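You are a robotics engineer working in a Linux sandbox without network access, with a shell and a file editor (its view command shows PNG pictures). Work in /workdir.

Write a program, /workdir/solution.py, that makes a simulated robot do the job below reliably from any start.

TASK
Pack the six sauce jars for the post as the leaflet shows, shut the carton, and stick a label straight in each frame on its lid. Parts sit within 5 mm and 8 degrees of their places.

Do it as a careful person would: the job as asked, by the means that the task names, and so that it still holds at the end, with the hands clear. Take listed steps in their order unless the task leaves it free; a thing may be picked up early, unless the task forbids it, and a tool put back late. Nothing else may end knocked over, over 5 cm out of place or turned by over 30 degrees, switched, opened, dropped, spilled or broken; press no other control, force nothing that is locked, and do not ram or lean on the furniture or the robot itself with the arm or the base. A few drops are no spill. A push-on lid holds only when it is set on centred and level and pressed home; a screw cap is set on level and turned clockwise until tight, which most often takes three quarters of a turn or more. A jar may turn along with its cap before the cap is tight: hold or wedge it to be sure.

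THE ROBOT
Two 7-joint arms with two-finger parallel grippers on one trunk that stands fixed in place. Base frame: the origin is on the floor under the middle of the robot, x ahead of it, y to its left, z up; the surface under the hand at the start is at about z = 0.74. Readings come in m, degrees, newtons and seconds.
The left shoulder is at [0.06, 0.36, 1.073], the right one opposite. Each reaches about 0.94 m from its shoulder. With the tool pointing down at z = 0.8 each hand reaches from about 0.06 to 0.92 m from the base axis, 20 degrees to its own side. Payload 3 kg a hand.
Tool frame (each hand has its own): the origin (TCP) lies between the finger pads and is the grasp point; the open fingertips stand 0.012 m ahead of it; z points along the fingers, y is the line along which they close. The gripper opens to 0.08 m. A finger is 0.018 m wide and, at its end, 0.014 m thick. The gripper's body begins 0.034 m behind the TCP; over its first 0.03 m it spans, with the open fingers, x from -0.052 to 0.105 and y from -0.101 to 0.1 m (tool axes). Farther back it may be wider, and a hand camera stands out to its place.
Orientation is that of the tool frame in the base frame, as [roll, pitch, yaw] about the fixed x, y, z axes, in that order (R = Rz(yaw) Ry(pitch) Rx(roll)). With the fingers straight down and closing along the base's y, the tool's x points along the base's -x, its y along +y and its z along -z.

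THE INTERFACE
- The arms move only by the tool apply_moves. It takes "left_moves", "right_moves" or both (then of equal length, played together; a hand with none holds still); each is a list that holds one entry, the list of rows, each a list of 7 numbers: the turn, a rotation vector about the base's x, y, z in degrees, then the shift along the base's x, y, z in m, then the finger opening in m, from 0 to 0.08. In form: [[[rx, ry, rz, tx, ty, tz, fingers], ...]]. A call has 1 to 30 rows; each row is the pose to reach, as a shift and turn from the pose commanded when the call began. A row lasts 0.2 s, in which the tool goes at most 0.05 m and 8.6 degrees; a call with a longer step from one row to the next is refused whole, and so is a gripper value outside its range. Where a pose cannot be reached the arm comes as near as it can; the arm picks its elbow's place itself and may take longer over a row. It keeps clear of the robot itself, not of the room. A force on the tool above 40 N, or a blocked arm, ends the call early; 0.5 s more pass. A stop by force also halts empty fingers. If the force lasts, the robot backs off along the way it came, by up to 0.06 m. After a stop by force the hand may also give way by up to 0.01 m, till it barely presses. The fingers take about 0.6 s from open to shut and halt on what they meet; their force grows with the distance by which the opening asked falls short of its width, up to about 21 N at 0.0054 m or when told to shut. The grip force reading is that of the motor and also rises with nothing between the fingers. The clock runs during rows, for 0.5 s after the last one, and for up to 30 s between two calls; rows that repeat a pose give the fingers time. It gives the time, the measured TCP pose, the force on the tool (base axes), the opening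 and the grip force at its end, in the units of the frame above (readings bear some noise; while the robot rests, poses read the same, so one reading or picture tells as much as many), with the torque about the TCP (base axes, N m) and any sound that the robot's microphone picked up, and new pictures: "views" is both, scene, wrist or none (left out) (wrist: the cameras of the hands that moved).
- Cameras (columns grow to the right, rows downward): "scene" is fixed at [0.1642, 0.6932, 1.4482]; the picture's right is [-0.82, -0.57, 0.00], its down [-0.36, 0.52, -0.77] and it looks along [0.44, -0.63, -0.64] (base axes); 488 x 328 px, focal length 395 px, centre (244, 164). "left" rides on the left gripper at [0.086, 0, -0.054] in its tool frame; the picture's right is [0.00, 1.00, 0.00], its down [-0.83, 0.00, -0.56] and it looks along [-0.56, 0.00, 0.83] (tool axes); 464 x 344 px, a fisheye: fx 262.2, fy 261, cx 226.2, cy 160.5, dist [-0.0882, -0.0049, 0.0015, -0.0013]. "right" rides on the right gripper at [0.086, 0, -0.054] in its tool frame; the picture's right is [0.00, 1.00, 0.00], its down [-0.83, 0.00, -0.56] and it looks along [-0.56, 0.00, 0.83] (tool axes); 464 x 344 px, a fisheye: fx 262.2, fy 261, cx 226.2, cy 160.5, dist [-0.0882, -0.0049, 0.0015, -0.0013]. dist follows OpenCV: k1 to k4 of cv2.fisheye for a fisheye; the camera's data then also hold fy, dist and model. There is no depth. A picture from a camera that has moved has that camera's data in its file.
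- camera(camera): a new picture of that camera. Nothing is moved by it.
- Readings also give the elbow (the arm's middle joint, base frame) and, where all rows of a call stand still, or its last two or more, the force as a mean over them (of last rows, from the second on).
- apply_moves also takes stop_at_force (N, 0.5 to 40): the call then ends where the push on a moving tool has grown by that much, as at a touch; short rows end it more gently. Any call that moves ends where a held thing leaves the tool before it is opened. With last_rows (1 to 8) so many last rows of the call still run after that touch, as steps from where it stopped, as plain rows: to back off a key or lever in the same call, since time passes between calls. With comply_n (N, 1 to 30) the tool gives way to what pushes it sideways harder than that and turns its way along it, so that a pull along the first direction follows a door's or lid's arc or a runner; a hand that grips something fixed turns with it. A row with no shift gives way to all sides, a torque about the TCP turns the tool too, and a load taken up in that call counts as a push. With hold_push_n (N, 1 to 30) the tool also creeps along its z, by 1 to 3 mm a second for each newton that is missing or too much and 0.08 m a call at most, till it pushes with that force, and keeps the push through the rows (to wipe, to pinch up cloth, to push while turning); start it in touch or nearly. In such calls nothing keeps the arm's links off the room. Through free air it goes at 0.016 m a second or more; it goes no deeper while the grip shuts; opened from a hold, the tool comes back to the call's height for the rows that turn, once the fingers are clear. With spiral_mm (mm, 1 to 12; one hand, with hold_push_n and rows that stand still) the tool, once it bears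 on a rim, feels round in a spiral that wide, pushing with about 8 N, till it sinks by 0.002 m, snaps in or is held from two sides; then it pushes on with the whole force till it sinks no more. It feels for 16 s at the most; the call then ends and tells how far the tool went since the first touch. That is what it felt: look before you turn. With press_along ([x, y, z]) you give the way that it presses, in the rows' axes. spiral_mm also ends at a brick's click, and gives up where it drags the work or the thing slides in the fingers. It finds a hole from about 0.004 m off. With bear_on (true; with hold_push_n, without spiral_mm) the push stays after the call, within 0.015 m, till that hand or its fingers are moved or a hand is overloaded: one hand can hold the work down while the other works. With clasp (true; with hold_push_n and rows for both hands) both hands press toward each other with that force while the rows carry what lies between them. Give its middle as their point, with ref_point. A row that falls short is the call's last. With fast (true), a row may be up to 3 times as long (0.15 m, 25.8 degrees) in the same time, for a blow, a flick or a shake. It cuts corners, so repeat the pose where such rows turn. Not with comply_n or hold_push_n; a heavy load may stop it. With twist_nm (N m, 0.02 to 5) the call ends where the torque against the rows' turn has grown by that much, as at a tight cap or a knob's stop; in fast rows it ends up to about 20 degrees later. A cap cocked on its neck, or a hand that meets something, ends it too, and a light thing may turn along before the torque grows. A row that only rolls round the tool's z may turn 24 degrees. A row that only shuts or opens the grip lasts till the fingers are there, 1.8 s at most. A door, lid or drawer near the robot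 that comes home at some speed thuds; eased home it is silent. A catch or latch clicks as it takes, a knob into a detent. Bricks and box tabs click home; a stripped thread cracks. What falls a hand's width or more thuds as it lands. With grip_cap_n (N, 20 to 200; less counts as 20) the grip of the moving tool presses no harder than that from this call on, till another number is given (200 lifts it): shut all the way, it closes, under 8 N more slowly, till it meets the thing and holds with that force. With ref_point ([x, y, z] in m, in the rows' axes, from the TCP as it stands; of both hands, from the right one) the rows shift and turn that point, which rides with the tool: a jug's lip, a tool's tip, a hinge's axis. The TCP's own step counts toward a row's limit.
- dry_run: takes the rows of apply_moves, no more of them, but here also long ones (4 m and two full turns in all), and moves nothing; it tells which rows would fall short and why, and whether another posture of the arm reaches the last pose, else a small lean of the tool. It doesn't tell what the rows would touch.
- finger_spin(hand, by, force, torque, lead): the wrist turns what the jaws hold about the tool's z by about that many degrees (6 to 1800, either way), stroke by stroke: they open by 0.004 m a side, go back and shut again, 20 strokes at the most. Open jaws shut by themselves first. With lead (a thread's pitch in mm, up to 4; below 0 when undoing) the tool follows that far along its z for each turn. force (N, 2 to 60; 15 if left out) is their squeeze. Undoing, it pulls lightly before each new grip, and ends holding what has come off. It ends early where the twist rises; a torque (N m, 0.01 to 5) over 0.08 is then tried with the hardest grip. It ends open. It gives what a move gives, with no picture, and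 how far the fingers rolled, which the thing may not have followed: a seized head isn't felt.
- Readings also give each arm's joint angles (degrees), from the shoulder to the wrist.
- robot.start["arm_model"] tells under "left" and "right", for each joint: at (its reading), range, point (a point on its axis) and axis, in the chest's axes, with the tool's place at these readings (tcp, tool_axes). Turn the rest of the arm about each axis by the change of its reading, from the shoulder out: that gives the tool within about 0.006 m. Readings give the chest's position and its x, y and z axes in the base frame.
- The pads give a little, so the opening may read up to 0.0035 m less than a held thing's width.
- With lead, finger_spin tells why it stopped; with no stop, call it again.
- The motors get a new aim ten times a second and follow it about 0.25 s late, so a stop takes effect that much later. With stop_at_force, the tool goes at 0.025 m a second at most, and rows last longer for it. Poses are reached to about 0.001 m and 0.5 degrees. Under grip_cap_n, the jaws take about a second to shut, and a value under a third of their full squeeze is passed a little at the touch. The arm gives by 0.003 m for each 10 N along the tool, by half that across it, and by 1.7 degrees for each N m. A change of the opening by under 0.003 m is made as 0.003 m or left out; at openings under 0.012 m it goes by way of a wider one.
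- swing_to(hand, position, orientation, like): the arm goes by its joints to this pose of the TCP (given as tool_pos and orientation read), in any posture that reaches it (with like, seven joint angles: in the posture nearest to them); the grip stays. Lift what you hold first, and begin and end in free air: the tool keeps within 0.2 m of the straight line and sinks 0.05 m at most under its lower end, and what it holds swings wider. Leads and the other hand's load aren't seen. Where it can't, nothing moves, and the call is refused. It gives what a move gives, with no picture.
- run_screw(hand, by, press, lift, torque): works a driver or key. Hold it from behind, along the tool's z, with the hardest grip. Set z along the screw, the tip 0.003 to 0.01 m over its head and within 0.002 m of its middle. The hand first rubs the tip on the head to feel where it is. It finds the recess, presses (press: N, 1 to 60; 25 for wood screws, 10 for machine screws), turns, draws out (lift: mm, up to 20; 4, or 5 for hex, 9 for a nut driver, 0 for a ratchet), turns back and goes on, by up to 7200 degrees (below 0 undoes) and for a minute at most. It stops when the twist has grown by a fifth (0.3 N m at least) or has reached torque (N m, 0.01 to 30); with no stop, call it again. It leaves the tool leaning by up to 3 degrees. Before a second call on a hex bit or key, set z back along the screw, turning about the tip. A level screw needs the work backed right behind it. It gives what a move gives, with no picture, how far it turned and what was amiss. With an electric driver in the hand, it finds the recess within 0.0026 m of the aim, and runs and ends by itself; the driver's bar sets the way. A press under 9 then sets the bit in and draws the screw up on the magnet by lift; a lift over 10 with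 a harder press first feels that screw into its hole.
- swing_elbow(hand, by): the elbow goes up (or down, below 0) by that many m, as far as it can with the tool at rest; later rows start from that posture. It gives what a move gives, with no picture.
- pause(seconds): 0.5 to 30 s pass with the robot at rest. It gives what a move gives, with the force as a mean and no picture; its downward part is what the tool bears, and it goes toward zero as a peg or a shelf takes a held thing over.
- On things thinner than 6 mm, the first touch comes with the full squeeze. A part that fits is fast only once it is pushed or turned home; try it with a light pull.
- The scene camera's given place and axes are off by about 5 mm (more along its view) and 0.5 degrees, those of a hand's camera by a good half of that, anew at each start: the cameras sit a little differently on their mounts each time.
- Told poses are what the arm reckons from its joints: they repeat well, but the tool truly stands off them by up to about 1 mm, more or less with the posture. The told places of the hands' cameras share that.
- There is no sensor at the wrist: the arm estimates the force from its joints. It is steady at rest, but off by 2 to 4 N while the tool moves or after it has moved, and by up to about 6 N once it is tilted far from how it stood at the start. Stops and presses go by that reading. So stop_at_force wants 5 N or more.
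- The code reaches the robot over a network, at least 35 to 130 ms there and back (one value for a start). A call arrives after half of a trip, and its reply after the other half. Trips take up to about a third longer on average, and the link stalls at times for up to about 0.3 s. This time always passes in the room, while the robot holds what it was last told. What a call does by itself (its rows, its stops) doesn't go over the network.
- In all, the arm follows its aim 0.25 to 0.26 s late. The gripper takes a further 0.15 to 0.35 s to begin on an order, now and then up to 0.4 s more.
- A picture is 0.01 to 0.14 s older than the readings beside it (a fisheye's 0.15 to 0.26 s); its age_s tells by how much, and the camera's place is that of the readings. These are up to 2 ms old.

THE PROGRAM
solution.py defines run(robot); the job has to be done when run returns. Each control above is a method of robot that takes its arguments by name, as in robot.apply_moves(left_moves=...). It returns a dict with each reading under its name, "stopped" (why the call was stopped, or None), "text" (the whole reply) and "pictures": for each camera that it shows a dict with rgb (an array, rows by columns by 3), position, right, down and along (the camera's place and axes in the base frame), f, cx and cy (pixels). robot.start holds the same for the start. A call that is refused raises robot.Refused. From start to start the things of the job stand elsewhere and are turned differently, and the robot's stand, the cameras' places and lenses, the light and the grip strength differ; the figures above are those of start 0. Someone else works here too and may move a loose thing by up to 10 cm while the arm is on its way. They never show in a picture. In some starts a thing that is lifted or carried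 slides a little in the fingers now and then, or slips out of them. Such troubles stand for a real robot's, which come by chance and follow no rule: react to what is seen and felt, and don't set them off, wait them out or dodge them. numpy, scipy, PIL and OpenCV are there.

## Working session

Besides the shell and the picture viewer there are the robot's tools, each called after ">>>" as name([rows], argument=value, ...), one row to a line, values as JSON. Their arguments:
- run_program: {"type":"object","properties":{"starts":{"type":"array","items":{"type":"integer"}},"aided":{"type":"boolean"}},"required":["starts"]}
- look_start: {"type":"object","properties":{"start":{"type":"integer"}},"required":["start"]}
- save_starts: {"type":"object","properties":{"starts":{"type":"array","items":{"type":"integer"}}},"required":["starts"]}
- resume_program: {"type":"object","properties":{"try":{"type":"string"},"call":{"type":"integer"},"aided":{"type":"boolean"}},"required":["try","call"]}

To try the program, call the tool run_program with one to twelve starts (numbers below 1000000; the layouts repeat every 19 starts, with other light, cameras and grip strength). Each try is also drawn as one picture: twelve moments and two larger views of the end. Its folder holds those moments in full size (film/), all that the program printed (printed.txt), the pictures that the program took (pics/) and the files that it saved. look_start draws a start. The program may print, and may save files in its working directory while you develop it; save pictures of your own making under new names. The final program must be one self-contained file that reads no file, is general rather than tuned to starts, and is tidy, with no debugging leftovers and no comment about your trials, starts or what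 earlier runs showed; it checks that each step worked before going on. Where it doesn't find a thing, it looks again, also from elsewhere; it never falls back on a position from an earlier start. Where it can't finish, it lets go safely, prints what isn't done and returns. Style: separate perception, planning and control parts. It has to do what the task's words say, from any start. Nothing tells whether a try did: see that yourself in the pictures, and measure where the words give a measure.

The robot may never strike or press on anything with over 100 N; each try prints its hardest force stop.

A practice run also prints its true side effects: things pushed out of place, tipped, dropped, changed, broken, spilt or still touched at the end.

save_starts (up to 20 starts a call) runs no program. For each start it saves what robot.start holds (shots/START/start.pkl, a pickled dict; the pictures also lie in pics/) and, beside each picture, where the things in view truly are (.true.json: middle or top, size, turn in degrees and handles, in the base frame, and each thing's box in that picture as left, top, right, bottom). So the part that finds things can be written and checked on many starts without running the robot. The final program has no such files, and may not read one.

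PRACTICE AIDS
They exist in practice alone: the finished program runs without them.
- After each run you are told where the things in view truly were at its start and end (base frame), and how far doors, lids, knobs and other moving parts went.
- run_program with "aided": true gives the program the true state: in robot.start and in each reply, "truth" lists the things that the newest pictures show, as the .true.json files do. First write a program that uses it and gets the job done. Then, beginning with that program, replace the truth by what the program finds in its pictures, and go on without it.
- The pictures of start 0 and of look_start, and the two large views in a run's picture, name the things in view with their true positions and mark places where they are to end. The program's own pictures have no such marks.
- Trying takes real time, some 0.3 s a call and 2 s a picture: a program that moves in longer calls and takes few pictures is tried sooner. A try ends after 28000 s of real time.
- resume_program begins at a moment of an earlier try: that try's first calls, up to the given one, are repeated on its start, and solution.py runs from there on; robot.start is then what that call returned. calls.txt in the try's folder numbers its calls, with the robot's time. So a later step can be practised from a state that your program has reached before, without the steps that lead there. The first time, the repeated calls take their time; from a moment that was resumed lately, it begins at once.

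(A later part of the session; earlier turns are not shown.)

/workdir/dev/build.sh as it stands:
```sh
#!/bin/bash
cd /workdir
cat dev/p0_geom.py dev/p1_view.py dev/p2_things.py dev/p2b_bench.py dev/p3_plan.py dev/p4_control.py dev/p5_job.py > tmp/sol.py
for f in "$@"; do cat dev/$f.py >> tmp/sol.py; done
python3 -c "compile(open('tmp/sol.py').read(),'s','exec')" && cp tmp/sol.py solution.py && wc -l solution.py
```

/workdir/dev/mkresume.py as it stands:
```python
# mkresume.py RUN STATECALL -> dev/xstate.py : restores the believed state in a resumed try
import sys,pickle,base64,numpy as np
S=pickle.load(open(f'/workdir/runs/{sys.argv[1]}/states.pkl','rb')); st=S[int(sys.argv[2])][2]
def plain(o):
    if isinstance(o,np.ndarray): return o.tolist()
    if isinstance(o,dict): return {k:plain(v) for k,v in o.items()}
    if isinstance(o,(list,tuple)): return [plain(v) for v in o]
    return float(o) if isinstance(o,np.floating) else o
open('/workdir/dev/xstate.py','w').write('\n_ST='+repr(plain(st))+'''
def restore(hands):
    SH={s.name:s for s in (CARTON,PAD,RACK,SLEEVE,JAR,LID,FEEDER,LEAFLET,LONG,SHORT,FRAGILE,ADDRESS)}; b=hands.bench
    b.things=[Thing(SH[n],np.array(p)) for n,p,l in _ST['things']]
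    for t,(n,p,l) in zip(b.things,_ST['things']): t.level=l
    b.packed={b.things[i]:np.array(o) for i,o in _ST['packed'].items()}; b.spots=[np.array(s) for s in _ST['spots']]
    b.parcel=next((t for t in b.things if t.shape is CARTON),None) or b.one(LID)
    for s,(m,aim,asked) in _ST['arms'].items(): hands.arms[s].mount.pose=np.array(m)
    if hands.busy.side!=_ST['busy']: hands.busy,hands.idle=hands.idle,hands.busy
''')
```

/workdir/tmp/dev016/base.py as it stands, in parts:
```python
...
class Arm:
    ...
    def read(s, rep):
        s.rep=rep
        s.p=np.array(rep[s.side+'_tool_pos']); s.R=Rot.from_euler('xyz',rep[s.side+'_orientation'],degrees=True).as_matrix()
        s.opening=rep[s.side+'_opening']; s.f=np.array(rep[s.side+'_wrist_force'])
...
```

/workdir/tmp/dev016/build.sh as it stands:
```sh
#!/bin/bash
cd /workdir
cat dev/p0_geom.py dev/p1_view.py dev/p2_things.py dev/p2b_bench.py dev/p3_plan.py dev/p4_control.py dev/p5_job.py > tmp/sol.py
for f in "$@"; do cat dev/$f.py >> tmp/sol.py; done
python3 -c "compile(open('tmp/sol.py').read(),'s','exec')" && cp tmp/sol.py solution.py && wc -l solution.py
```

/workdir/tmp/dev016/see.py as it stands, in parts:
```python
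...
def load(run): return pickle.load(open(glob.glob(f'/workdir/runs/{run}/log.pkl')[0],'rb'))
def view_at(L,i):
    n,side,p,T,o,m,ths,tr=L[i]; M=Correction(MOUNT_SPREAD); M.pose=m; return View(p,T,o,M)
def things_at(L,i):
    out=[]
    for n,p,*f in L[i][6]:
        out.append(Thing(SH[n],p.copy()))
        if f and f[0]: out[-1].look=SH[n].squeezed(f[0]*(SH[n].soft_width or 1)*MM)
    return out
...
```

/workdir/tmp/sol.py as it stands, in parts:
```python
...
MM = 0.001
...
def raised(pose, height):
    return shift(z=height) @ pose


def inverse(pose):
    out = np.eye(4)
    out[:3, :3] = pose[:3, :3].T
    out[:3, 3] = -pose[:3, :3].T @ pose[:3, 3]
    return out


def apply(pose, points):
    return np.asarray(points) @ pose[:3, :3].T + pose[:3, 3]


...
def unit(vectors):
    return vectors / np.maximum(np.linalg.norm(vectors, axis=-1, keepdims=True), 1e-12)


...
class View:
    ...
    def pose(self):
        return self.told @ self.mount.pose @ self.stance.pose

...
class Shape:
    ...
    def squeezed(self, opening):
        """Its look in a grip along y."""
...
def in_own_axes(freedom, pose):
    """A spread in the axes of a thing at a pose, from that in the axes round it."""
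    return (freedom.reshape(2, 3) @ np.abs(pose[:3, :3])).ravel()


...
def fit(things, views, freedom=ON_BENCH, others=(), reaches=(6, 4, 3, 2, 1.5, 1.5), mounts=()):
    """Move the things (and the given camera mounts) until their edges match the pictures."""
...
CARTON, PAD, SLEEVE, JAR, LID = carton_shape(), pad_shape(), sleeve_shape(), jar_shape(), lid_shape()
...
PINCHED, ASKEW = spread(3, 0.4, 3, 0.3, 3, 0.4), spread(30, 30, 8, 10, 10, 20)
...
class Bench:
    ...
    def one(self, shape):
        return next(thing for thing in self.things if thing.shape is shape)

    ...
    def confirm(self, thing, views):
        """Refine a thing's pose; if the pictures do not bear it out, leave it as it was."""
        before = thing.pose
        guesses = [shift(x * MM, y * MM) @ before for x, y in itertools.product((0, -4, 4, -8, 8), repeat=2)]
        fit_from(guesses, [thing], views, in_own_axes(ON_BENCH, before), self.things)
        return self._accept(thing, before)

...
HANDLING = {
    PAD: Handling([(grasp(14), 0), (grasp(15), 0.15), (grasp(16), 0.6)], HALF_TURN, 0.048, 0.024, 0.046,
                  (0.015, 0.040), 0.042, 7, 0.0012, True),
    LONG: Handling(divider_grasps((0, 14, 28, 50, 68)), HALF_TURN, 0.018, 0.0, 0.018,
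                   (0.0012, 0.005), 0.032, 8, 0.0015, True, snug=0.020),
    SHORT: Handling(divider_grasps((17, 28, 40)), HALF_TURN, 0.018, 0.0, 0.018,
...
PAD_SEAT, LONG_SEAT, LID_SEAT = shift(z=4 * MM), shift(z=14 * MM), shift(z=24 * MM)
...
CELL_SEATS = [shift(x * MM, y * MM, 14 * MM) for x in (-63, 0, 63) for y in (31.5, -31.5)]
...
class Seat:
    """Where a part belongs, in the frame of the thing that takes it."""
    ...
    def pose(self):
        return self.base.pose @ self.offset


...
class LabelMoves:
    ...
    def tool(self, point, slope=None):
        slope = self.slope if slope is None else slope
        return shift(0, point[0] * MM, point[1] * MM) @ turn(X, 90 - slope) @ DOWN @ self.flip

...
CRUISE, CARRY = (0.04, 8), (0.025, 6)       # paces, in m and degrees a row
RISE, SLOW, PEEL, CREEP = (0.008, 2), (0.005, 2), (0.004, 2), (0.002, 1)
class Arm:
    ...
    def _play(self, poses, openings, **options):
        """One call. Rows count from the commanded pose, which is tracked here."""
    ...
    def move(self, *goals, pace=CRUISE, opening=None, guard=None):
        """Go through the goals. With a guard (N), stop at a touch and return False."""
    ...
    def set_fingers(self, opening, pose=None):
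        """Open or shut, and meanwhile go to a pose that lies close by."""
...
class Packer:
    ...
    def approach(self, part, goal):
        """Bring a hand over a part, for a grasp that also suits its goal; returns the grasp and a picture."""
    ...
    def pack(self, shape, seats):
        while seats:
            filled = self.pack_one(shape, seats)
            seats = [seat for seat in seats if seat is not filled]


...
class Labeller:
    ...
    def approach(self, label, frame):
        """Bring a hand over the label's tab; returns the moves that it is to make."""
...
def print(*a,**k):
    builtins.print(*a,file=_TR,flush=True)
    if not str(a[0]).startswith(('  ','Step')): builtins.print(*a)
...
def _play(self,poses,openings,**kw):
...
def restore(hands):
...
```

View /workdir/tmp/a.png

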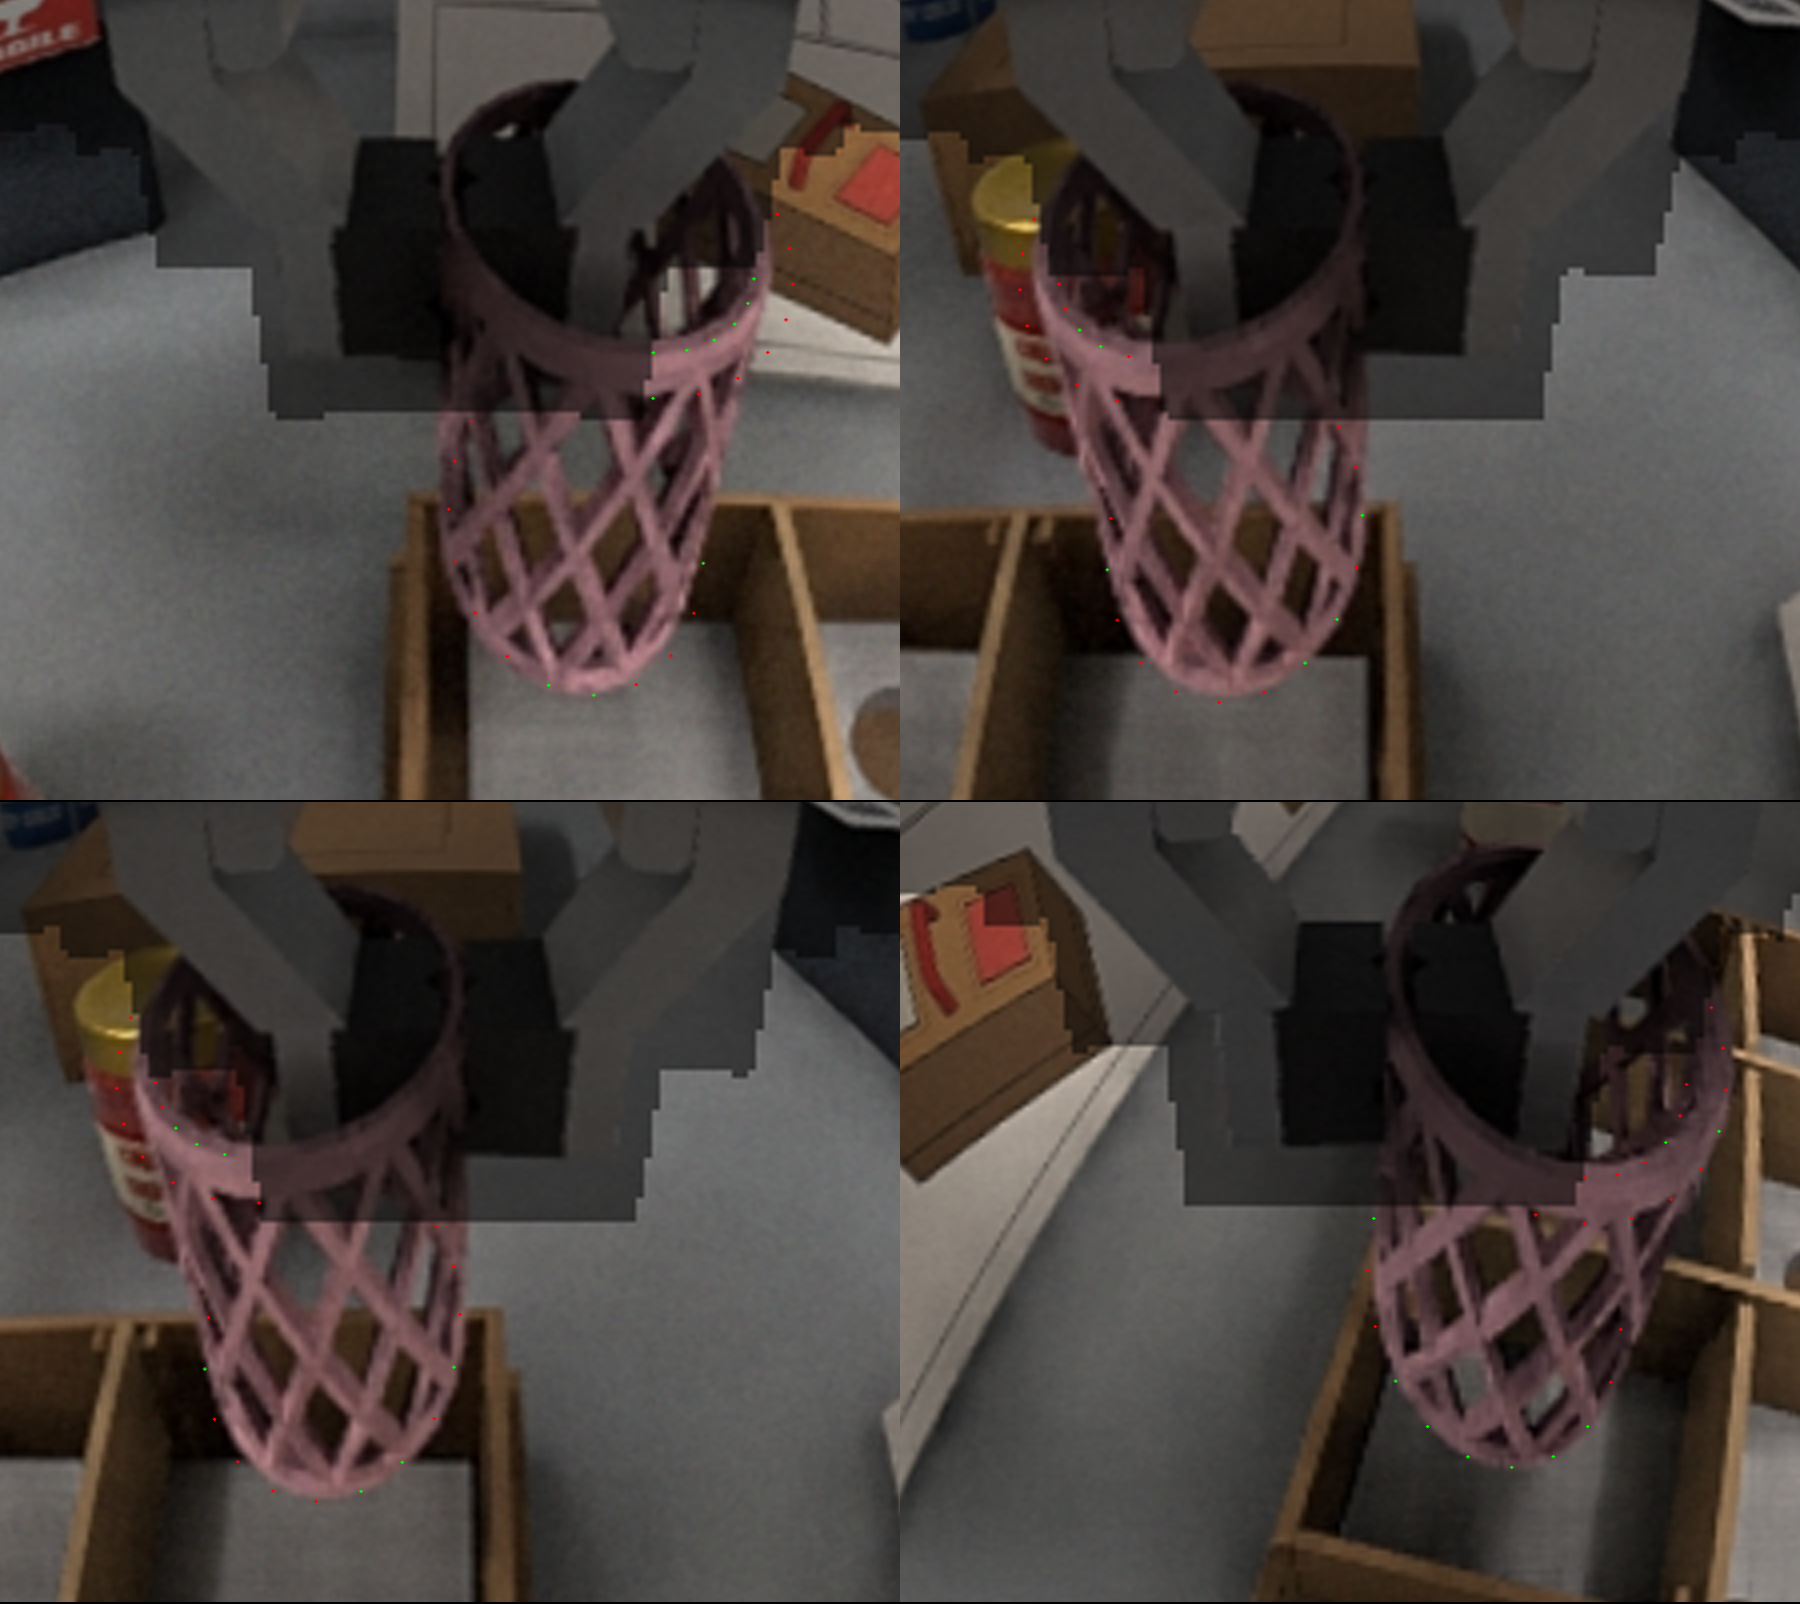

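```bash
cd /workdir; cat > dev/xw2.py <<'EOF'

HANDLING[SLEEVE].squeeze=0.0; HANDLING[SLEEVE].width=(0.015,0.05)
def leaflet_steps(hands, flaws):
    bench, packer = hands.bench, Packer(hands)
    yield "restore"
    restore(hands)
    for a in hands.arms.values(): a.aim=a.pose
    yield "the net sleeves"
    packer.pack(SLEEVE, [Seat(bench.parcel, offset) for offset in CELL_SEATS])
EOF
dev/build.sh tail xstate xw2
```

```text
2064 solution.py
```

>>> resume_program(try="040_start118", call=124, aided=true)

```text
start 118: the program ran to its end; ended at 546 s after 122 calls; force stops 0; side effects: none; picture: runs/042_start118/film.png
truly, at the start (base frame, m): jar carton middle [0.608, 0.007, 0.763], turned -90.0 degrees; foam pad middle [0.408, 0.02, 0.745], turned 119.0 degrees; long divider middle [0.435, 0.236, 0.764], turned -124.0 degrees; short divider middle [0.4, 0.26, 0.764], turned -124.0 degrees; short divider middle [0.365, 0.284, 0.764], turned -124.0 degrees; net sleeve middle [0.367, -0.157, 0.764], turned 97.0 degrees; sauce jar middle [0.601, 0.173, 0.775], turned -14.0 degrees; net sleeve middle [0.339, -0.24, 0.764], turned 29.0 degrees; sauce jar middle [0.542, -0.195, 0.775], turned -105.0 degrees; net sleeve middle [0.358, -0.328, 0.764], turned 120.0 degrees; sauce jar middle [0.592, -0.333, 0.775], turned 23.0 degrees; net sleeve middle [0.452, -0.144, 0.764], turned 138.0 degrees; sauce jar middle [0.677, -0.165, 0.775], turned -77.0 degrees; net sleeve middle [0.433, -0.245, 0.764], turned 172.0 degrees; sauce jar middle [0.679, -0.234, 0.775], turned -78.0 degrees; net sleeve middle [0.443, -0.319, 0.764], turned -175.0 degrees
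truly, at the end (base frame, m): jar carton middle [0.595, -0.002, 0.763], turned -89.0 degrees; foam pad middle [0.595, -0.003, 0.749], turned 90.0 degrees; long divider middle [0.595, -0.002, 0.771], turned 91.0 degrees; short divider middle [0.595, 0.029, 0.771], turned -179.0 degrees; short divider middle [0.596, -0.033, 0.771], turned -179.0 degrees; net sleeve middle [0.564, 0.061, 0.778], turned 69.0 degrees; sauce jar middle [0.601, 0.173, 0.775], turned -14.0 degrees; net sleeve middle [0.627, -0.065, 0.778], turned 59.0 degrees; sauce jar middle [0.542, -0.195, 0.775], turned -105.0 degrees; net sleeve middle [0.565, -0.065, 0.778], turned 18.0 degrees; sauce jar middle [0.592, -0.333, 0.775], turned 23.0 degrees; net sleeve middle [0.629, 0.061, 0.778], turned 123.0 degrees; sauce jar middle [0.677, -0.165, 0.775], turned -77.0 degrees; net sleeve middle [0.628, 0.0, 0.778], turned -157.0 degrees; sauce jar middle [0.679, -0.234, 0.775], turned -78.0 degrees; net sleeve middle [0.566, -0.001, 0.778], turned -131.0 degrees
The parcel is packed, shut and labelled.
cpu 73.404098641
```

```bash
cd /workdir; grep -E "set_fingers<pick|move<pick<fetch n7|travel<carry|Setback|slide|move<insert|let_go|fit_pair net|misfit" runs/042_start118/trace.txt | sed -E 's/ el\[[^]]*\]//; s/e\[[^]]*\] F/F/; s/stopped in row ([0-9]+) \((left|right) hand\): the held thing left the tool.*/LEFT \1/; s/moved \[[^]]*\]//' | cut -c1-170 | head -70
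```

```text
  #7 t262.9 r set_fingers<pick<fetch n2 [452.1 -143.2 786.2 | 179.7 -0.1 -164.8] F[-0.8, -1.9, 5.4] op0.0313 gf27.2 
  #8 t264.8 r move<pick<fetch n7 [452.0 -142.8 804.9 | 179.8 -0.1 -164.8] F[0.4, -0.9, -0.1] op0.0313 gf26.5 
  #9 t269.2 r move<travel<carry n18 [637.6 66.8 864.3 | 180.0 -0.1 -178.7] F[-2.1, -1.5, 1.8] op0.0313 gf27.3 
    fit_pair net sleeve -> True sup 0.74/43 [637.6 67.2 819.0 | -0.1 -0.1 1.3]  TRUE-est [0.4, -0.2, -1.0] yaw 0.0
    slide net sleeve [-0.0 0.4 0.3 | 0.1 -0.2 -0.0]
    misfit net sleeve aim<insert<pack_one aside 1.1 high 25.0 lean 0.1 [-1.1 -0.1 25.0 | -0.1 -0.1 -0.1]
    fit_pair net sleeve -> True sup 0.76/41 [638.5 67.2 794.5 | -0.1 0.5 1.3]  TRUE-est [0.3, -0.2, -1.5] yaw 0.0
    slide net sleeve [0.3 0.6 0.2 | 0.1 0.5 -0.0]
    misfit net sleeve aim<insert<pack_one aside 0.1 high 0.5 lean 0.6 [-0.1 -0.1 0.5 | -0.1 0.5 -0.1]
  #13 t276.8 r move<insert<pack_one n21 [639.1 66.7 802.3 | -179.9 0.4 -178.6] F[-0.4, -1.1, 1.9] op0.0313 gf26.7 
  #14 t278.2 r set_fingers<let_go<insert n2 [639.1 66.6 802.3 | 179.6 0.5 -178.6] F[-1.6, -1.5, 3.2] op0.0605 gf0.1 
  #15 t280.8 r move<insert<pack_one n10 [639.1 66.3 862.6 | 179.6 0.6 -178.6] F[-0.3, -1.5, 0.9] op0.0605 gf0.1 
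    fit_pair net sleeve -> True sup 0.85/60 [639.8 67.6 754.9 | -0.4 -0.4 -88.6]  TRUE-est [0.1, -0.8, -0.9] yaw 0.0
    misfit net sleeve sits<pack_one<g aside 1.3 high 0.9 lean 0.6 [-0.2 1.2 0.9 | -0.4 -0.4 -0.0]
  #22 t298.3 r set_fingers<pick<fetch n2 [367.0 -155.9 785.9 | 179.9 0.2 -150.1] F[-1.6, -1.1, 5.4] op0.031 gf27.8 
  #23 t300.2 r move<pick<fetch n7 [366.8 -156.4 804.5 | -180.0 0.1 -150.1] F[0.4, -1.0, -0.1] op0.0307 gf27.7 
  #24 t304.9 r move<travel<carry n19 [575.2 65.8 864.3 | 179.8 0.3 -178.6] F[-1.5, 0.4, -0.1] op0.0307 gf28.2 
    fit_pair net sleeve -> True sup 0.81/42 [572.7 66.1 819.9 | 0.1 0.6 1.4]  TRUE-est [1.0, -0.1, -0.9] yaw 0.0
    slide net sleeve [2.0 0.4 -0.6 | 0.1 0.9 0.0]
    misfit net sleeve aim<insert<pack_one aside 2.4 high 25.9 lean 0.6 [-2.3 0.5 25.9 | 0.1 0.6 -0.1]
    fit_pair net sleeve -> True sup 0.65/43 [575.8 65.6 793.7 | 0.0 -0.3 1.4]  TRUE-est [0.3, -0.6, -0.7] yaw 0.0
    slide net sleeve [1.7 0.2 -0.5 | -0.0 0.4 0.0]
    misfit net sleeve aim<insert<pack_one aside 0.6 high -0.3 lean 0.3 [0.4 -0.5 -0.3 | 0.0 -0.3 -0.0]
  #28 t312.6 r move<insert<pack_one n21 [577.3 66.4 802.3 | -180.0 0.7 -178.6] F[-3.0, -1.6, 0.7] op0.0307 gf28.0 
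  #29 t314.1 r set_fingers<let_go<insert n2 [577.4 66.1 802.1 | -180.0 0.4 -178.5] F[-0.6, 0.9, 1.1] op0.0598 gf0.1 
  #30 t316.7 r move<insert<pack_one n10 [577.5 66.2 862.3 | 179.9 0.4 -178.5] F[0.0, -0.9, 1.1] op0.0598 gf0.1 
    fit_pair net sleeve -> True sup 0.82/62 [575.5 66.1 754.8 | -0.1 -1.1 -88.6]  TRUE-est [0.5, -0.6, -0.8] yaw 0.0
    misfit net sleeve sits<pack_one<g aside 0.2 high 0.8 lean 1.1 [0.0 0.2 0.8 | -0.1 -1.1 0.0]
  #37 t335.6 r set_fingers<pick<fetch n2 [433.2 -243.8 786.0 | 179.7 0.0 -120.0] F[-1.2, -2.1, 3.6] op0.0307 gf28.8 
  #38 t337.6 r move<pick<fetch n7 [432.8 -243.3 804.3 | 179.7 0.0 -120.0] F[-1.4, -1.3, 0.7] op0.0307 gf28.4 
  #39 t342.9 r move<travel<carry n21 [640.1 4.6 865.0 | 180.0 -0.2 -88.6] F[-1.5, -0.1, 1.8] op0.0307 gf28.2 
    fit_pair net sleeve -> True sup 0.56/41 [640.3 2.9 820.3 | 0.0 0.4 91.4]  TRUE-est [-0.3, -0.0, -1.3] yaw 0.0
    slide net sleeve [1.4 -0.2 -0.3 | -0.0 0.2 -0.0]
    misfit net sleeve aim<insert<pack_one aside 1.9 high 26.3 lean 0.4 [-1.5 -1.1 26.3 | 0.0 0.4 -0.0]
    fit_pair net sleeve -> True sup 0.72/43 [639.3 4.6 793.8 | -0.2 -0.3 91.4]  TRUE-est [0.7, 0.5, -0.8] yaw 0.0
    slide net sleeve [1.4 0.0 0.1 | 0.1 0.0 -0.0]
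    misfit net sleeve aim<insert<pack_one aside 0.2 high -0.2 lean 0.3 [0.2 0.0 -0.2 | -0.2 -0.3 -0.0]
  #43 t350.5 r move<insert<pack_one n21 [639.4 5.9 802.3 | -179.8 0.3 -88.6] F[-0.4, -0.5, 1.4] op0.0307 gf29.1 
  #44 t351.9 r set_fingers<let_go<insert n2 [639.5 5.7 802.5 | -179.9 0.0 -88.6] F[-0.8, 0.2, 2.4] op0.0598 gf0.0 
  #45 t354.5 r move<insert<pack_one n10 [639.4 5.7 862.8 | -179.9 0.0 -88.6] F[-1.5, -1.2, 1.7] op0.0598 gf0.2 
    fit_pair net sleeve -> True sup 0.92/60 [639.4 4.6 754.8 | 0.1 0.3 91.4]  TRUE-est [0.6, -0.8, -0.8] yaw 0.0
    misfit net sleeve sits<pack_one<g aside 0.3 high 0.8 lean 0.3 [0.3 0.0 0.8 | 0.1 0.3 0.0]
  #52 t374.1 r set_fingers<pick<fetch n2 [442.8 -317.9 785.5 | 180.0 0.0 179.9] F[-3.2, -0.5, 2.4] op0.0307 gf30.1 
  #53 t376.1 r move<pick<fetch n7 [443.1 -318.0 805.1 | 180.0 0.0 179.9] F[0.1, 0.7, -0.2] op0.0304 gf30.4 
  #54 t381.2 r move<travel<carry n22 [576.3 2.5 864.4 | 179.8 -0.0 -133.8] F[-0.4, 0.5, 1.3] op0.0304 gf29.6 
    fit_pair net sleeve -> True sup 0.62/40 [575.9 2.7 819.9 | 0.1 0.1 46.2]  TRUE-est [0.1, 0.3, -0.9] yaw 0.0
    slide net sleeve [0.1 0.3 -0.5 | 0.1 0.1 0.0]
    misfit net sleeve aim<insert<pack_one aside 0.7 high 25.9 lean 0.2 [-0.7 0.1 25.9 | 0.1 0.1 -0.3]
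    fit_pair net sleeve -> True sup 0.56/39 [576.0 2.9 795.2 | 0.2 -0.1 46.7]  TRUE-est [0.9, 0.1, -2.2] yaw 0.0
    slide net sleeve [0.8 0.3 -1.7 | 0.0 -0.1 -0.0]
    misfit net sleeve aim<insert<pack_one aside 0.5 high 1.2 lean 0.2 [-0.5 0.3 1.2 | 0.2 -0.1 0.2]
  #58 t388.9 r move<insert<pack_one n21 [577.4 3.0 801.2 | 179.8 0.0 -133.3] F[-1.2, 0.6, -0.2] op0.0304 gf29.6 
  #59 t390.3 r set_fingers<let_go<insert n2 [577.4 3.0 801.2 | 179.8 0.0 -133.3] F[-1.2, 0.5, -0.1] op0.0595 gf0.1 
  #60 t392.9 r move<insert<pack_one n10 [577.0 2.9 861.2 | 179.8 0.0 -133.3] F[-0.1, 0.8, 0.6] op0.0595 gf0.0 
    fit_pair net sleeve -> True sup 0.84/58 [576.9 3.6 754.9 | 0.2 0.1 91.5]  TRUE-est [-0.0, -0.6, -0.9] yaw 0.0
    misfit net sleeve sits<pack_one<g aside 0.7 high 0.9 lean 0.2 [0.4 -0.6 0.9 | 0.2 0.1 0.0]
  #67 t411.7 r set_fingers<pick<fetch n2 [338.6 -238.9 785.6 | -179.9 -8.0 -120.2] F[-3.5, -0.7, 6.0] op0.0313 gf27.8 
  #68 t413.7 r move<pick<fetch n7 [339.0 -239.1 804.9 | -179.9 -8.1 -120.1] F[-0.4, -0.7, 1.4] op0.0313 gf27.8 
  #69 t419.4 r move<travel<carry n24 [641.1 -58.0 865.7 | -179.8 -8.1 -88.6] F[-0.8, -1.3, 2.3] op0.0313 gf27.5 
    fit_pair net sleeve -> True sup 0.72/32 [640.9 -59.9 824.0 | -0.3 -1.3 91.4]  TRUE-est [0.2, 1.5, -4.0] yaw 0.0
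    slide net sleeve [3.5 0.5 -3.4 | 0.1 -1.4 0.0]
    misfit net sleeve aim<insert<pack_one aside 1.3 high 30.0 lean 1.4 [-1.2 -0.3 30.0 | -0.3 -1.3 -0.0]
    fit_pair net sleeve -> True sup 0.77/30 [640.4 -58.0 794.5 | 0.2 -0.2 91.5]  TRUE-est [0.5, 1.0, -4.5] yaw 0.0
    slide net sleeve [3.1 0.1 -3.7 | -0.0 -1.5 -0.0]
    misfit net sleeve aim<insert<pack_one aside 0.6 high 0.5 lean 0.3 [0.6 0.0 0.5 | 0.2 -0.2 0.1]
  #73 t427.4 r move<insert<pack_one n21 [641.3 -56.3 799.2 | 179.8 -9.3 -88.5] F[-2.4, -0.9, 3.3] op0.0313 gf28.5 
  #74 t428.6 r set_fingers<let_go<insert n2 [641.1 -56.3 799.3 | -179.7 -9.4 -88.6] F[-0.5, -0.8, -0.2] op0.0601 gf0.2 
  #75 t431.2 r move<insert<pack_one n10 [640.5 -56.1 858.7 | -179.7 -9.4 -88.6] F[-1.1, 0.9, 1.5] op0.0601 gf0.0 
    fit_pair net sleeve -> False sup 0.24/62 [640.5 -58.6 754.0 | -0.0 -0.0 91.3]  TRUE-est [-15.5, -3.4, -0.0] yaw 0.0
    misfit net sleeve sits<pack_one<g aside 0.0 high 0.0 lean 0.0 [0.0 0.0 0.0 | 0.0 0.0 0.0]
```

```bash
cd /workdir; for r in runs/032_* runs/037_* runs/040_*; do echo -n "${r#runs/} "; awk '/Step: the foam/{p=1} /Step: the long/{p=0} p' $r/trace.txt | grep -E "set_fingers<pick|move<pick<fetch n7|travel<carry|Setback|slide" | sed -E 's/.*set_fingers<pick.* op0\.0([0-9]*) gf([0-9.]*).*(left the tool.*)/S\1\/\2!/; s/.*set_fingers<pick.* op0\.0([0-9]*) gf([0-9.]*).*/S\1\/\2/; s/.*move<pick.* op0\.0([0-9]*) gf([0-9.]*).*(left the tool.*)/L\1\/\2!/; s/.*move<pick.* op0\.0([0-9]*) gf([0-9.]*).*/L\1\/\2/; s/.*travel<carry.* op0\.0([0-9]*) gf([0-9.]*).*(left the tool.*)/C\1\/\2!/; s/.*travel<carry.* op0\.0([0-9]*) gf([0-9.]*).*/C\1\/\2/; s/Setback: the foam pad (.{8}).*/<\1>/; s/ *slide foam pad \[([^ ]*) [^ ]* ([^ ]*) \| [^ ]* ([^ ]*).*/(\1,\2,\3)/' | tr '\n' ' '; echo; done
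```

```text
032_start47 S248/6.5 L248/7.1 C248/6.9 (0.5,-0.2,0.1) (0.3,-0.0,0.1) (0.3,-0.0,0.1) 
032_start48 S247/6.5 L248/6.5 C248/6.6 (-0.7,-0.5,0.3) (-0.8,-2.0,0.7) (-0.6,-2.0,0.9) 
032_start49 S25/7.7 L248/6.4 C248/6.6 (0.1,0.1,-0.2) (0.4,0.1,-0.4) (0.1,0.0,-0.4) 
032_start50 S261/7.1 L254/6.3 C254/6.2 (0.6,1.2,0.3) (0.5,1.5,-0.4) (0.6,1.4,-0.4) 
032_start52 S206/24.3! S249/5.9 L249/6.5 C249/6.7 (0.3,-0.2,0.3) (0.2,-0.3,0.4) 
032_start53 S26/6.8 L256/5.7 C256/5.5 (-0.0,-0.1,-0.0) (0.1,-0.2,-0.2) (0.1,-0.3,-0.1) 
037_start38 S264/7.5 L264/7.5 C257/5.8 (-0.4,0.3,-0.0) (0.2,0.5,-0.1) 
037_start43 S238/40.9! S242/13.6 L238/0.0 <slipped > S224/35.8! S248/13.9 L246/4.9! C25/6.0 (-0.1,1.7,0.0) (-0.4,1.9,-0.0) 
037_start45 S252/6.3 L252/6.7 C252/6.0 (0.1,0.2,0.3) (0.1,0.2,-0.3) 
037_start52 S244/14.3 L238/0.0! <slipped > S244/4.9 L246/4.1! C252/6.3 (0.4,1.4,0.0) (0.2,1.4,0.1) 
037_start55 S257/6.5 L257/5.7 C257/5.5 (-0.8,-0.1,0.0) (-0.5,-0.7,0.1) 
037_start56 S251/7.3 L249/6.3 C249/6.1 (-0.2,0.2,0.1) (-0.1,-0.1,-0.1) 
040_start100 S258/7.9 L254/6.1 C254/6.0 (0.5,0.2,0.2) (0.4,0.5,0.2) 
040_start102 S248/9.7 L252/6.0 C252/6.3 (0.2,0.5,0.1) (0.4,0.5,0.0) 
040_start103 S252/7.0 L252/5.9 C252/6.0 (1.8,0.4,0.2) (1.8,-0.1,0.1) (1.8,-0.2,0.1) 
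040_start104 S245/5.5 L248/6.2 C248/7.2 (0.6,0.4,0.1) (0.2,0.2,0.1) 
040_start107 <is no lo> S26/7.0 L255/5.6 C255/5.8 (-1.7,-0.4,0.4) (-1.8,0.2,0.2) 
040_start108 <is no lo> S247/5.7 L251/6.4 C251/6.2 (-0.2,0.2,-0.1) (-0.7,0.7,-0.3) 
040_start109 S26/7.1 L255/6.1 C255/5.9 (0.6,0.6,-0.2) (0.4,0.4,-0.2) 
040_start111 S216/28.1! S246/4.2 L253/5.7 C253/5.7 (-0.7,0.6,0.4) (-0.0,0.0,-0.0) (-0.3,0.4,0.1) 
040_start113 S241/0.0! S221/27.4 L245/0.0 <slipped > S245/4.0 L248/35.3! <slipped > S248/3.4 L252/5.8 C252/6.5 (0.3,0.7,0.0) (-0.3,0.3,-0.1) 
040_start115 S216/30.3! S248/6.6 L248/6.6 C248/6.4 (-0.2,0.5,-0.1) (-0.5,0.4,-0.2) 
040_start116 S253/8.1 L249/6.8 C249/7.0 (-0.2,0.5,0.4) (-0.5,0.6,0.2) (-0.1,0.5,0.2) 
040_start118 S251/5.3 L254/5.7 C254/6.3 (-1.0,-0.1,-0.3) (-1.0,0.2,-0.3) (-0.7,0.5,-0.3) 
```

```bash
cd /workdir; cat > dev/t17.py <<'EOF'
exec(open('dev/see.py').read().split("if __name__")[0])
L=load(sys.argv[1])
def sq(f,rod):
    look=SLEEVE.squeezed(f*0.053)
    if rod:
        out=unit(SLEEVE.points*(1,1,0)); look.radii=SLEEVE.radii*np.hypot(out[:,0],f*out[:,1])
    return look
for f,rod in ((None,0),(0.58,0),(0.6,0),(0.6,1),(0.62,1),(0.58,1)):
  line=f'{f} {rod}:'
  for i,e in enumerate(L):
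    if not e[0].startswith('views<locate_parcel'): continue
    v=view_at(L,i); ths=things_at(L,i)
    th=min((t for t in ths if t.shape is SLEEVE),key=lambda t:np.linalg.norm(t.place-v.tool[:3,3]))
    c=[np.array(t['centre']) for t in e[7] if t['name']=='net sleeve']; c=min(c,key=lambda c:np.linalg.norm(c-th.place))
    pinch=inverse(v.tool)@th.pose
    th.look=sq(f or e[4]/0.053,rod)
    fit([th],[v],in_own_axes(PINCHED,pinch))
    d=inverse(v.tool)[:3,:3]@(c-apply(th.pose,[0,0,0.024]))*1000
    line+=' (%.1f,%.1f %.2f)'%(d[0],d[2],th.support)
  print(line)
EOF
python3 dev/t17.py 042_start118; grep -n STATE runs/040_start113/trace.txt | head -2; python3 dev/mkresume.py 040_start113 $(grep STATE runs/040_start113/trace.txt | head -1 | sed -E 's/.*call ([0-9]+).*/\1/'); cat > dev/xp.py <<'EOF'

def leaflet_steps(hands, flaws):
    bench, packer = hands.bench, Packer(hands)
    yield "restore"
    restore(hands)
    for a in hands.arms.values(): a.aim=a.pose
    res={}; part=bench.one(PAD); goal=bench.parcel.pose@PAD_SEAT
    g,view=packer.approach(part,goal); arm=hands.busy
    def st(): return '%.1f/%.1f%s'%(arm.opening*1000,arm.squeeze,'!' if arm.stopped else '')
    for rep in range(7):
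        for ops in ((24,),(33,24),(33,29,25),(26,)):
            arm.move(raised(part.pose@g,0.03),pace=CARRY)
            bench.confirm(part,[arm.look()]); tool=part.pose@g
            arm.move(raised(tool,0.02),tool,pace=RISE)
            o=[x*MM for x in ops]+[ops[-1]*MM]
            arm._play([arm.aim]*len(o),o); s=st()
            if arm.stopped: arm.set_fingers(o[-1]); s+='+'+st()
            arm._play([raised(tool,z) for z in (.004,.008,.012,.012,.012,.012)],[o[-1]]*6); s+='>'+st()
            arm._play([raised(tool,z) for z in (.008,.004,0,0)],[o[-1]]*4)
            arm.set_fingers(0.046); arm.move(raised(tool,0.03),pace=CARRY); arm.set_fingers(0.048); res.setdefault(ops,[]).append(s)
    for op,v in res.items(): print('R',op,' '.join(v))
EOF
dev/build.sh tail xstate xp
```

```text
None 0: (-0.4,1.1 0.79) (-0.1,1.5 0.67) (-1.0,0.9 0.81) (-0.4,0.8 0.69) (0.1,1.6 0.54) (-0.5,1.7 0.72) (-0.3,1.2 0.62) (-0.7,2.3 0.56) (-1.8,3.7 0.62) (-1.8,4.7 0.70) (-1.2,1.3 0.69) (-0.7,0.7 0.73) (-0.6,0.7 0.64) (-0.7,1.2 0.47)
0.58 0: (-0.6,1.3 0.76) (-0.1,1.4 0.58) (-1.0,0.9 0.81) (-0.3,0.8 0.67) (0.2,1.5 0.54) (-0.5,1.7 0.72) (-0.3,1.2 0.59) (-0.7,2.4 0.54) (-2.2,4.2 0.61) (-2.1,5.0 0.65) (-1.4,1.4 0.63) (-0.9,0.8 0.74) (-0.7,0.8 0.67) (-0.8,1.3 0.44)
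0.6 0: (-0.2,0.9 0.88) (0.1,1.3 0.72) (-0.6,0.6 0.80) (-0.0,0.6 0.63) (0.5,1.4 0.61) (0.0,1.4 0.71) (0.1,0.9 0.68) (-1.7,4.2 0.60) (-1.2,3.1 0.56) (-1.5,4.4 0.72) (-1.0,1.1 0.72) (-0.5,0.5 0.73) (-0.4,0.8 0.50) (-0.4,1.0 0.53)
0.6 1: (-0.3,1.1 0.81) (0.0,1.6 0.73) (-0.6,0.6 0.75) (-0.1,0.7 0.66) (0.6,1.4 0.65) (-0.0,1.5 0.73) (0.1,0.9 0.58) (-0.6,2.5 0.56) (-1.4,3.5 0.71) (-1.2,4.0 0.62) (-1.1,1.3 0.59) (-0.6,0.7 0.70) (-0.6,0.7 0.60) (-0.6,1.4 0.60)
0.62 1: (0.0,0.8 0.85) (0.4,1.0 0.79) (-0.5,0.5 0.75) (0.1,0.6 0.70) (1.0,1.1 0.62) (0.4,1.2 0.67) (0.7,0.4 0.50) (-0.3,2.2 0.47) (-0.8,2.8 0.53) (-1.1,3.9 0.63) (-0.6,0.9 0.63) (-0.1,0.4 0.67) (-0.0,0.2 0.57) (-0.1,1.0 0.53)
0.58 1: (-0.6,1.3 0.76) (-0.2,1.5 0.65) (-1.0,0.9 0.75) (-0.3,0.8 0.67) (0.1,1.7 0.55) (-0.7,1.9 0.72) (-0.2,1.1 0.58) (-1.7,3.9 0.53) (-2.2,4.1 0.64) (-1.6,4.4 0.67) (-1.5,1.5 0.55) (-1.0,1.0 0.75) (-0.8,0.9 0.67) (-1.0,1.6 0.49)
57:  STATE after call 29: pack_one foam pad
132:  STATE after call 73: pack_one long divider
2076 solution.py
```

>>> resume_program(try="040_start113", call=29, aided=true)

```text
start 113: the program ran to its end; ended at 441 s after 272 calls; force stops 1, the hardest at 40 N; side effects: none; picture: runs/043_start113/film.png
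truly, at the start (base frame, m): jar carton middle [0.709, 0.059, 0.763], turned -86.0 degrees; foam pad middle [0.545, 0.051, 0.745], turned -89.0 degrees; long divider middle [0.544, 0.254, 0.764], turned -67.0 degrees; short divider middle [0.505, 0.238, 0.764], turned -67.0 degrees; short divider middle [0.466, 0.221, 0.764], turned -67.0 degrees; net sleeve middle [0.422, -0.051, 0.764], turned 152.0 degrees; sauce jar middle [0.635, -0.114, 0.775], turned -157.0 degrees; net sleeve middle [0.461, -0.17, 0.764], turned 99.0 degrees; sauce jar middle [0.707, -0.266, 0.775], turned 91.0 degrees; net sleeve middle [0.438, -0.268, 0.764], turned -80.0 degrees; sauce jar middle [0.803, -0.253, 0.775], turned 174.0 degrees; net sleeve middle [0.545, -0.109, 0.764], turned 159.0 degrees; sauce jar middle [0.725, -0.104, 0.775], turned 7.0 degrees; net sleeve middle [0.587, -0.193, 0.764], turned 167.0 degrees; sauce jar middle [0.71, -0.193, 0.775], turned -41.0 degrees; net sleeve middle [0.541, -0.288, 0.764], turned -63.0 degrees
truly, at the end (base frame, m): jar carton middle [0.709, 0.059, 0.763], turned -86.0 degrees; foam pad middle [0.545, 0.049, 0.745], turned -91.0 degrees; long divider middle [0.544, 0.254, 0.764], turned -67.0 degrees; short divider middle [0.505, 0.238, 0.764], turned -67.0 degrees; short divider middle [0.466, 0.221, 0.764], turned -67.0 degrees; net sleeve middle [0.422, -0.051, 0.764], turned 152.0 degrees; sauce jar middle [0.635, -0.114, 0.775], turned -157.0 degrees; net sleeve middle [0.461, -0.17, 0.764], turned 99.0 degrees; sauce jar middle [0.707, -0.266, 0.775], turned 91.0 degrees; net sleeve middle [0.438, -0.268, 0.764], turned -80.0 degrees; sauce jar middle [0.803, -0.253, 0.775], turned 174.0 degrees; net sleeve middle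 [0.545, -0.109, 0.764], turned 159.0 degrees; sauce jar middle [0.725, -0.104, 0.775], turned 7.0 degrees; net sleeve middle [0.587, -0.193, 0.764], turned 167.0 degrees; sauce jar middle [0.71, -0.193, 0.775], turned -41.0 degrees; net sleeve middle [0.541, -0.288, 0.764], turned -63.0 degrees
R (24,) 20.7/22.6!+22.8/29.1>25.2/6.7 22.1/27.2!+24.8/13.3>20.7/22.4! 25.2/7.2>24.8/7.1 24.8/6.0>24.8/7.2 24.1/5.3>20.1/20.0! 23.8/0.6>24.5/7.6 24.5/5.7>24.8/4.3!
R (33, 24) 20.7/23.1!+25.2/6.8>25.2/5.9 24.5/11.2>22.4/30.1! 25.5/15.4>22.4/29.2! 24.5/12.0>20.7/22.7! 24.5/7.1>24.8/4.0! 25.2/16.0>21.4/24.9! 24.8/6.4>24.8/6.4
R (33, 29, 25) 26.2/5.6!+26.2/5.2>26.2/4.7 21.4/21.5!+26.2/5.6>25.8/5.1 26.2/5.9!+26.2/4.8>26.2/5.5 22.1/24.5!+25.8/5.5>25.8/5.4 21.4/21.7!+25.8/6.4>25.5/6.0 24.8/33.8!+25.8/6.3>25.8/5.3 21.4/22.7!+25.8/5.0>25.8/4.8
R (26,) 22.1/21.1!+26.5/4.7>26.5/4.3 25.2/9.5!+24.5/7.4>24.5/7.0 22.1/21.2!+22.4/14.8>26.5/0.0 23.8/26.8!+26.9/4.7>26.9/4.5 22.4/22.1!+23.1/23.2>21.4/17.5 25.5/5.9!+25.5/6.3>25.5/5.0 26.2/12.3>22.1/20.8!
The parcel is packed, shut and labelled.
cpu 3.017948113
```

```bash
cd /workdir; cat > dev/xp.py <<'EOF'

def leaflet_steps(hands, flaws):
    bench, packer = hands.bench, Packer(hands)
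    yield "restore"
    restore(hands)
    for a in hands.arms.values(): a.aim=a.pose
    res={}; part=bench.one(PAD); goal=bench.parcel.pose@PAD_SEAT
    g,view=packer.approach(part,goal); arm=hands.busy
    def st(): return '%.1f/%.0f%s'%(arm.opening*1000,arm.squeeze,'!' if arm.stopped else '')
    for rep in range(9):
        for op in (24,25.5,0):
            arm.move(raised(part.pose@g,0.03),pace=CARRY)
            bench.confirm(part,[arm.look()]); tool=part.pose@g
            arm.move(raised(tool,0.02),tool,pace=RISE); o=op*MM
            for n in range(8):
                before=arm.opening
                arm._play([arm.aim]*2,[o]*2)
                if abs(arm.opening-before)<0.0005 and not arm.stopped: break
            s=f'{n}:'+st()
            arm._play([raised(tool,z) for z in (.004,.008,.012,.012,.012,.012)],[o]*6); s+='>'+st()
            if op==0 and rep==0: arm.look()
            arm._play([raised(tool,z) for z in (.008,.004,0,0)],[o]*4)
            arm.set_fingers(0.046)
            if op==0: s+='>'+st()
            arm.move(raised(tool,0.03),pace=CARRY); arm.set_fingers(0.048); res.setdefault(op,[]).append(s)
    for op,v in res.items(): print('R',op,' '.join(v))
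EOF
dev/build.sh tail xstate xp
```

```text
2081 solution.py
```

>>> resume_program(try="040_start113", call=29)

```text
start 113: the program ran to its end; ended at 472 s after 315 calls; force stops 0; side effects: none; picture: runs/044_start113/film.png
truly, at the start (base frame, m): jar carton middle [0.709, 0.059, 0.763], turned -86.0 degrees; foam pad middle [0.545, 0.051, 0.745], turned -89.0 degrees; long divider middle [0.544, 0.254, 0.764], turned -67.0 degrees; short divider middle [0.505, 0.238, 0.764], turned -67.0 degrees; short divider middle [0.466, 0.221, 0.764], turned -67.0 degrees; net sleeve middle [0.422, -0.051, 0.764], turned 152.0 degrees; sauce jar middle [0.635, -0.114, 0.775], turned -157.0 degrees; net sleeve middle [0.461, -0.17, 0.764], turned 99.0 degrees; sauce jar middle [0.707, -0.266, 0.775], turned 91.0 degrees; net sleeve middle [0.438, -0.268, 0.764], turned -80.0 degrees; sauce jar middle [0.803, -0.253, 0.775], turned 174.0 degrees; net sleeve middle [0.545, -0.109, 0.764], turned 159.0 degrees; sauce jar middle [0.725, -0.104, 0.775], turned 7.0 degrees; net sleeve middle [0.587, -0.193, 0.764], turned 167.0 degrees; sauce jar middle [0.71, -0.193, 0.775], turned -41.0 degrees; net sleeve middle [0.541, -0.288, 0.764], turned -63.0 degrees
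truly, at the end (base frame, m): jar carton middle [0.709, 0.059, 0.763], turned -86.0 degrees; foam pad middle [0.544, 0.053, 0.745], turned -93.0 degrees; long divider middle [0.544, 0.254, 0.764], turned -67.0 degrees; short divider middle [0.505, 0.238, 0.764], turned -67.0 degrees; short divider middle [0.466, 0.221, 0.764], turned -67.0 degrees; net sleeve middle [0.422, -0.051, 0.764], turned 152.0 degrees; sauce jar middle [0.635, -0.114, 0.775], turned -157.0 degrees; net sleeve middle [0.461, -0.17, 0.764], turned 99.0 degrees; sauce jar middle [0.707, -0.266, 0.775], turned 91.0 degrees; net sleeve middle [0.438, -0.268, 0.764], turned -80.0 degrees; sauce jar middle [0.803, -0.253, 0.775], turned 174.0 degrees; net sleeve middle [0.545, -0.109, 0.764], turned 159.0 degrees; sauce jar middle [0.725, -0.104, 0.775], turned 7.0 degrees; net sleeve middle [0.587, -0.193, 0.764], turned 167.0 degrees; sauce jar middle [0.71, -0.193, 0.775], turned -41.0 degrees; net sleeve middle [0.541, -0.288, 0.764], turned -63.0 degrees
R 24 5:25.2/6>25.2/6 2:25.2/6>25.2/7 1:25.2/6>25.2/6 3:25.2/6>25.2/6 4:25.2/6>25.2/6 2:25.2/7>25.2/6 4:24.1/8>24.1/8 1:25.2/6>25.2/6 2:25.2/6>25.2/6
R 25.5 7:25.8/5>21.8/20! 3:26.5/4>26.5/5 3:26.5/4>26.5/5 2:26.5/5>26.5/5 1:26.2/5>26.2/5 3:26.5/4>26.5/5 5:26.5/4>26.5/5 6:26.5/4>26.5/5 1:26.2/5>26.2/6
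R 0 1:18.4/36>18.4/36>45.6/0 2:18.7/36>18.7/36>45.6/0 1:19.0/29>19.0/28>46.2/0 1:18.7/35>18.7/36>45.6/0 2:18.4/36>18.4/36>45.6/0 2:18.4/36>18.4/36>45.6/0 1:19.0/29>19.0/29>46.2/0 1:19.0/29>19.0/28>46.2/0 1:18.4/36>18.4/36>45.6/0
The parcel is packed, shut and labelled.
cpu 2.931834894
```

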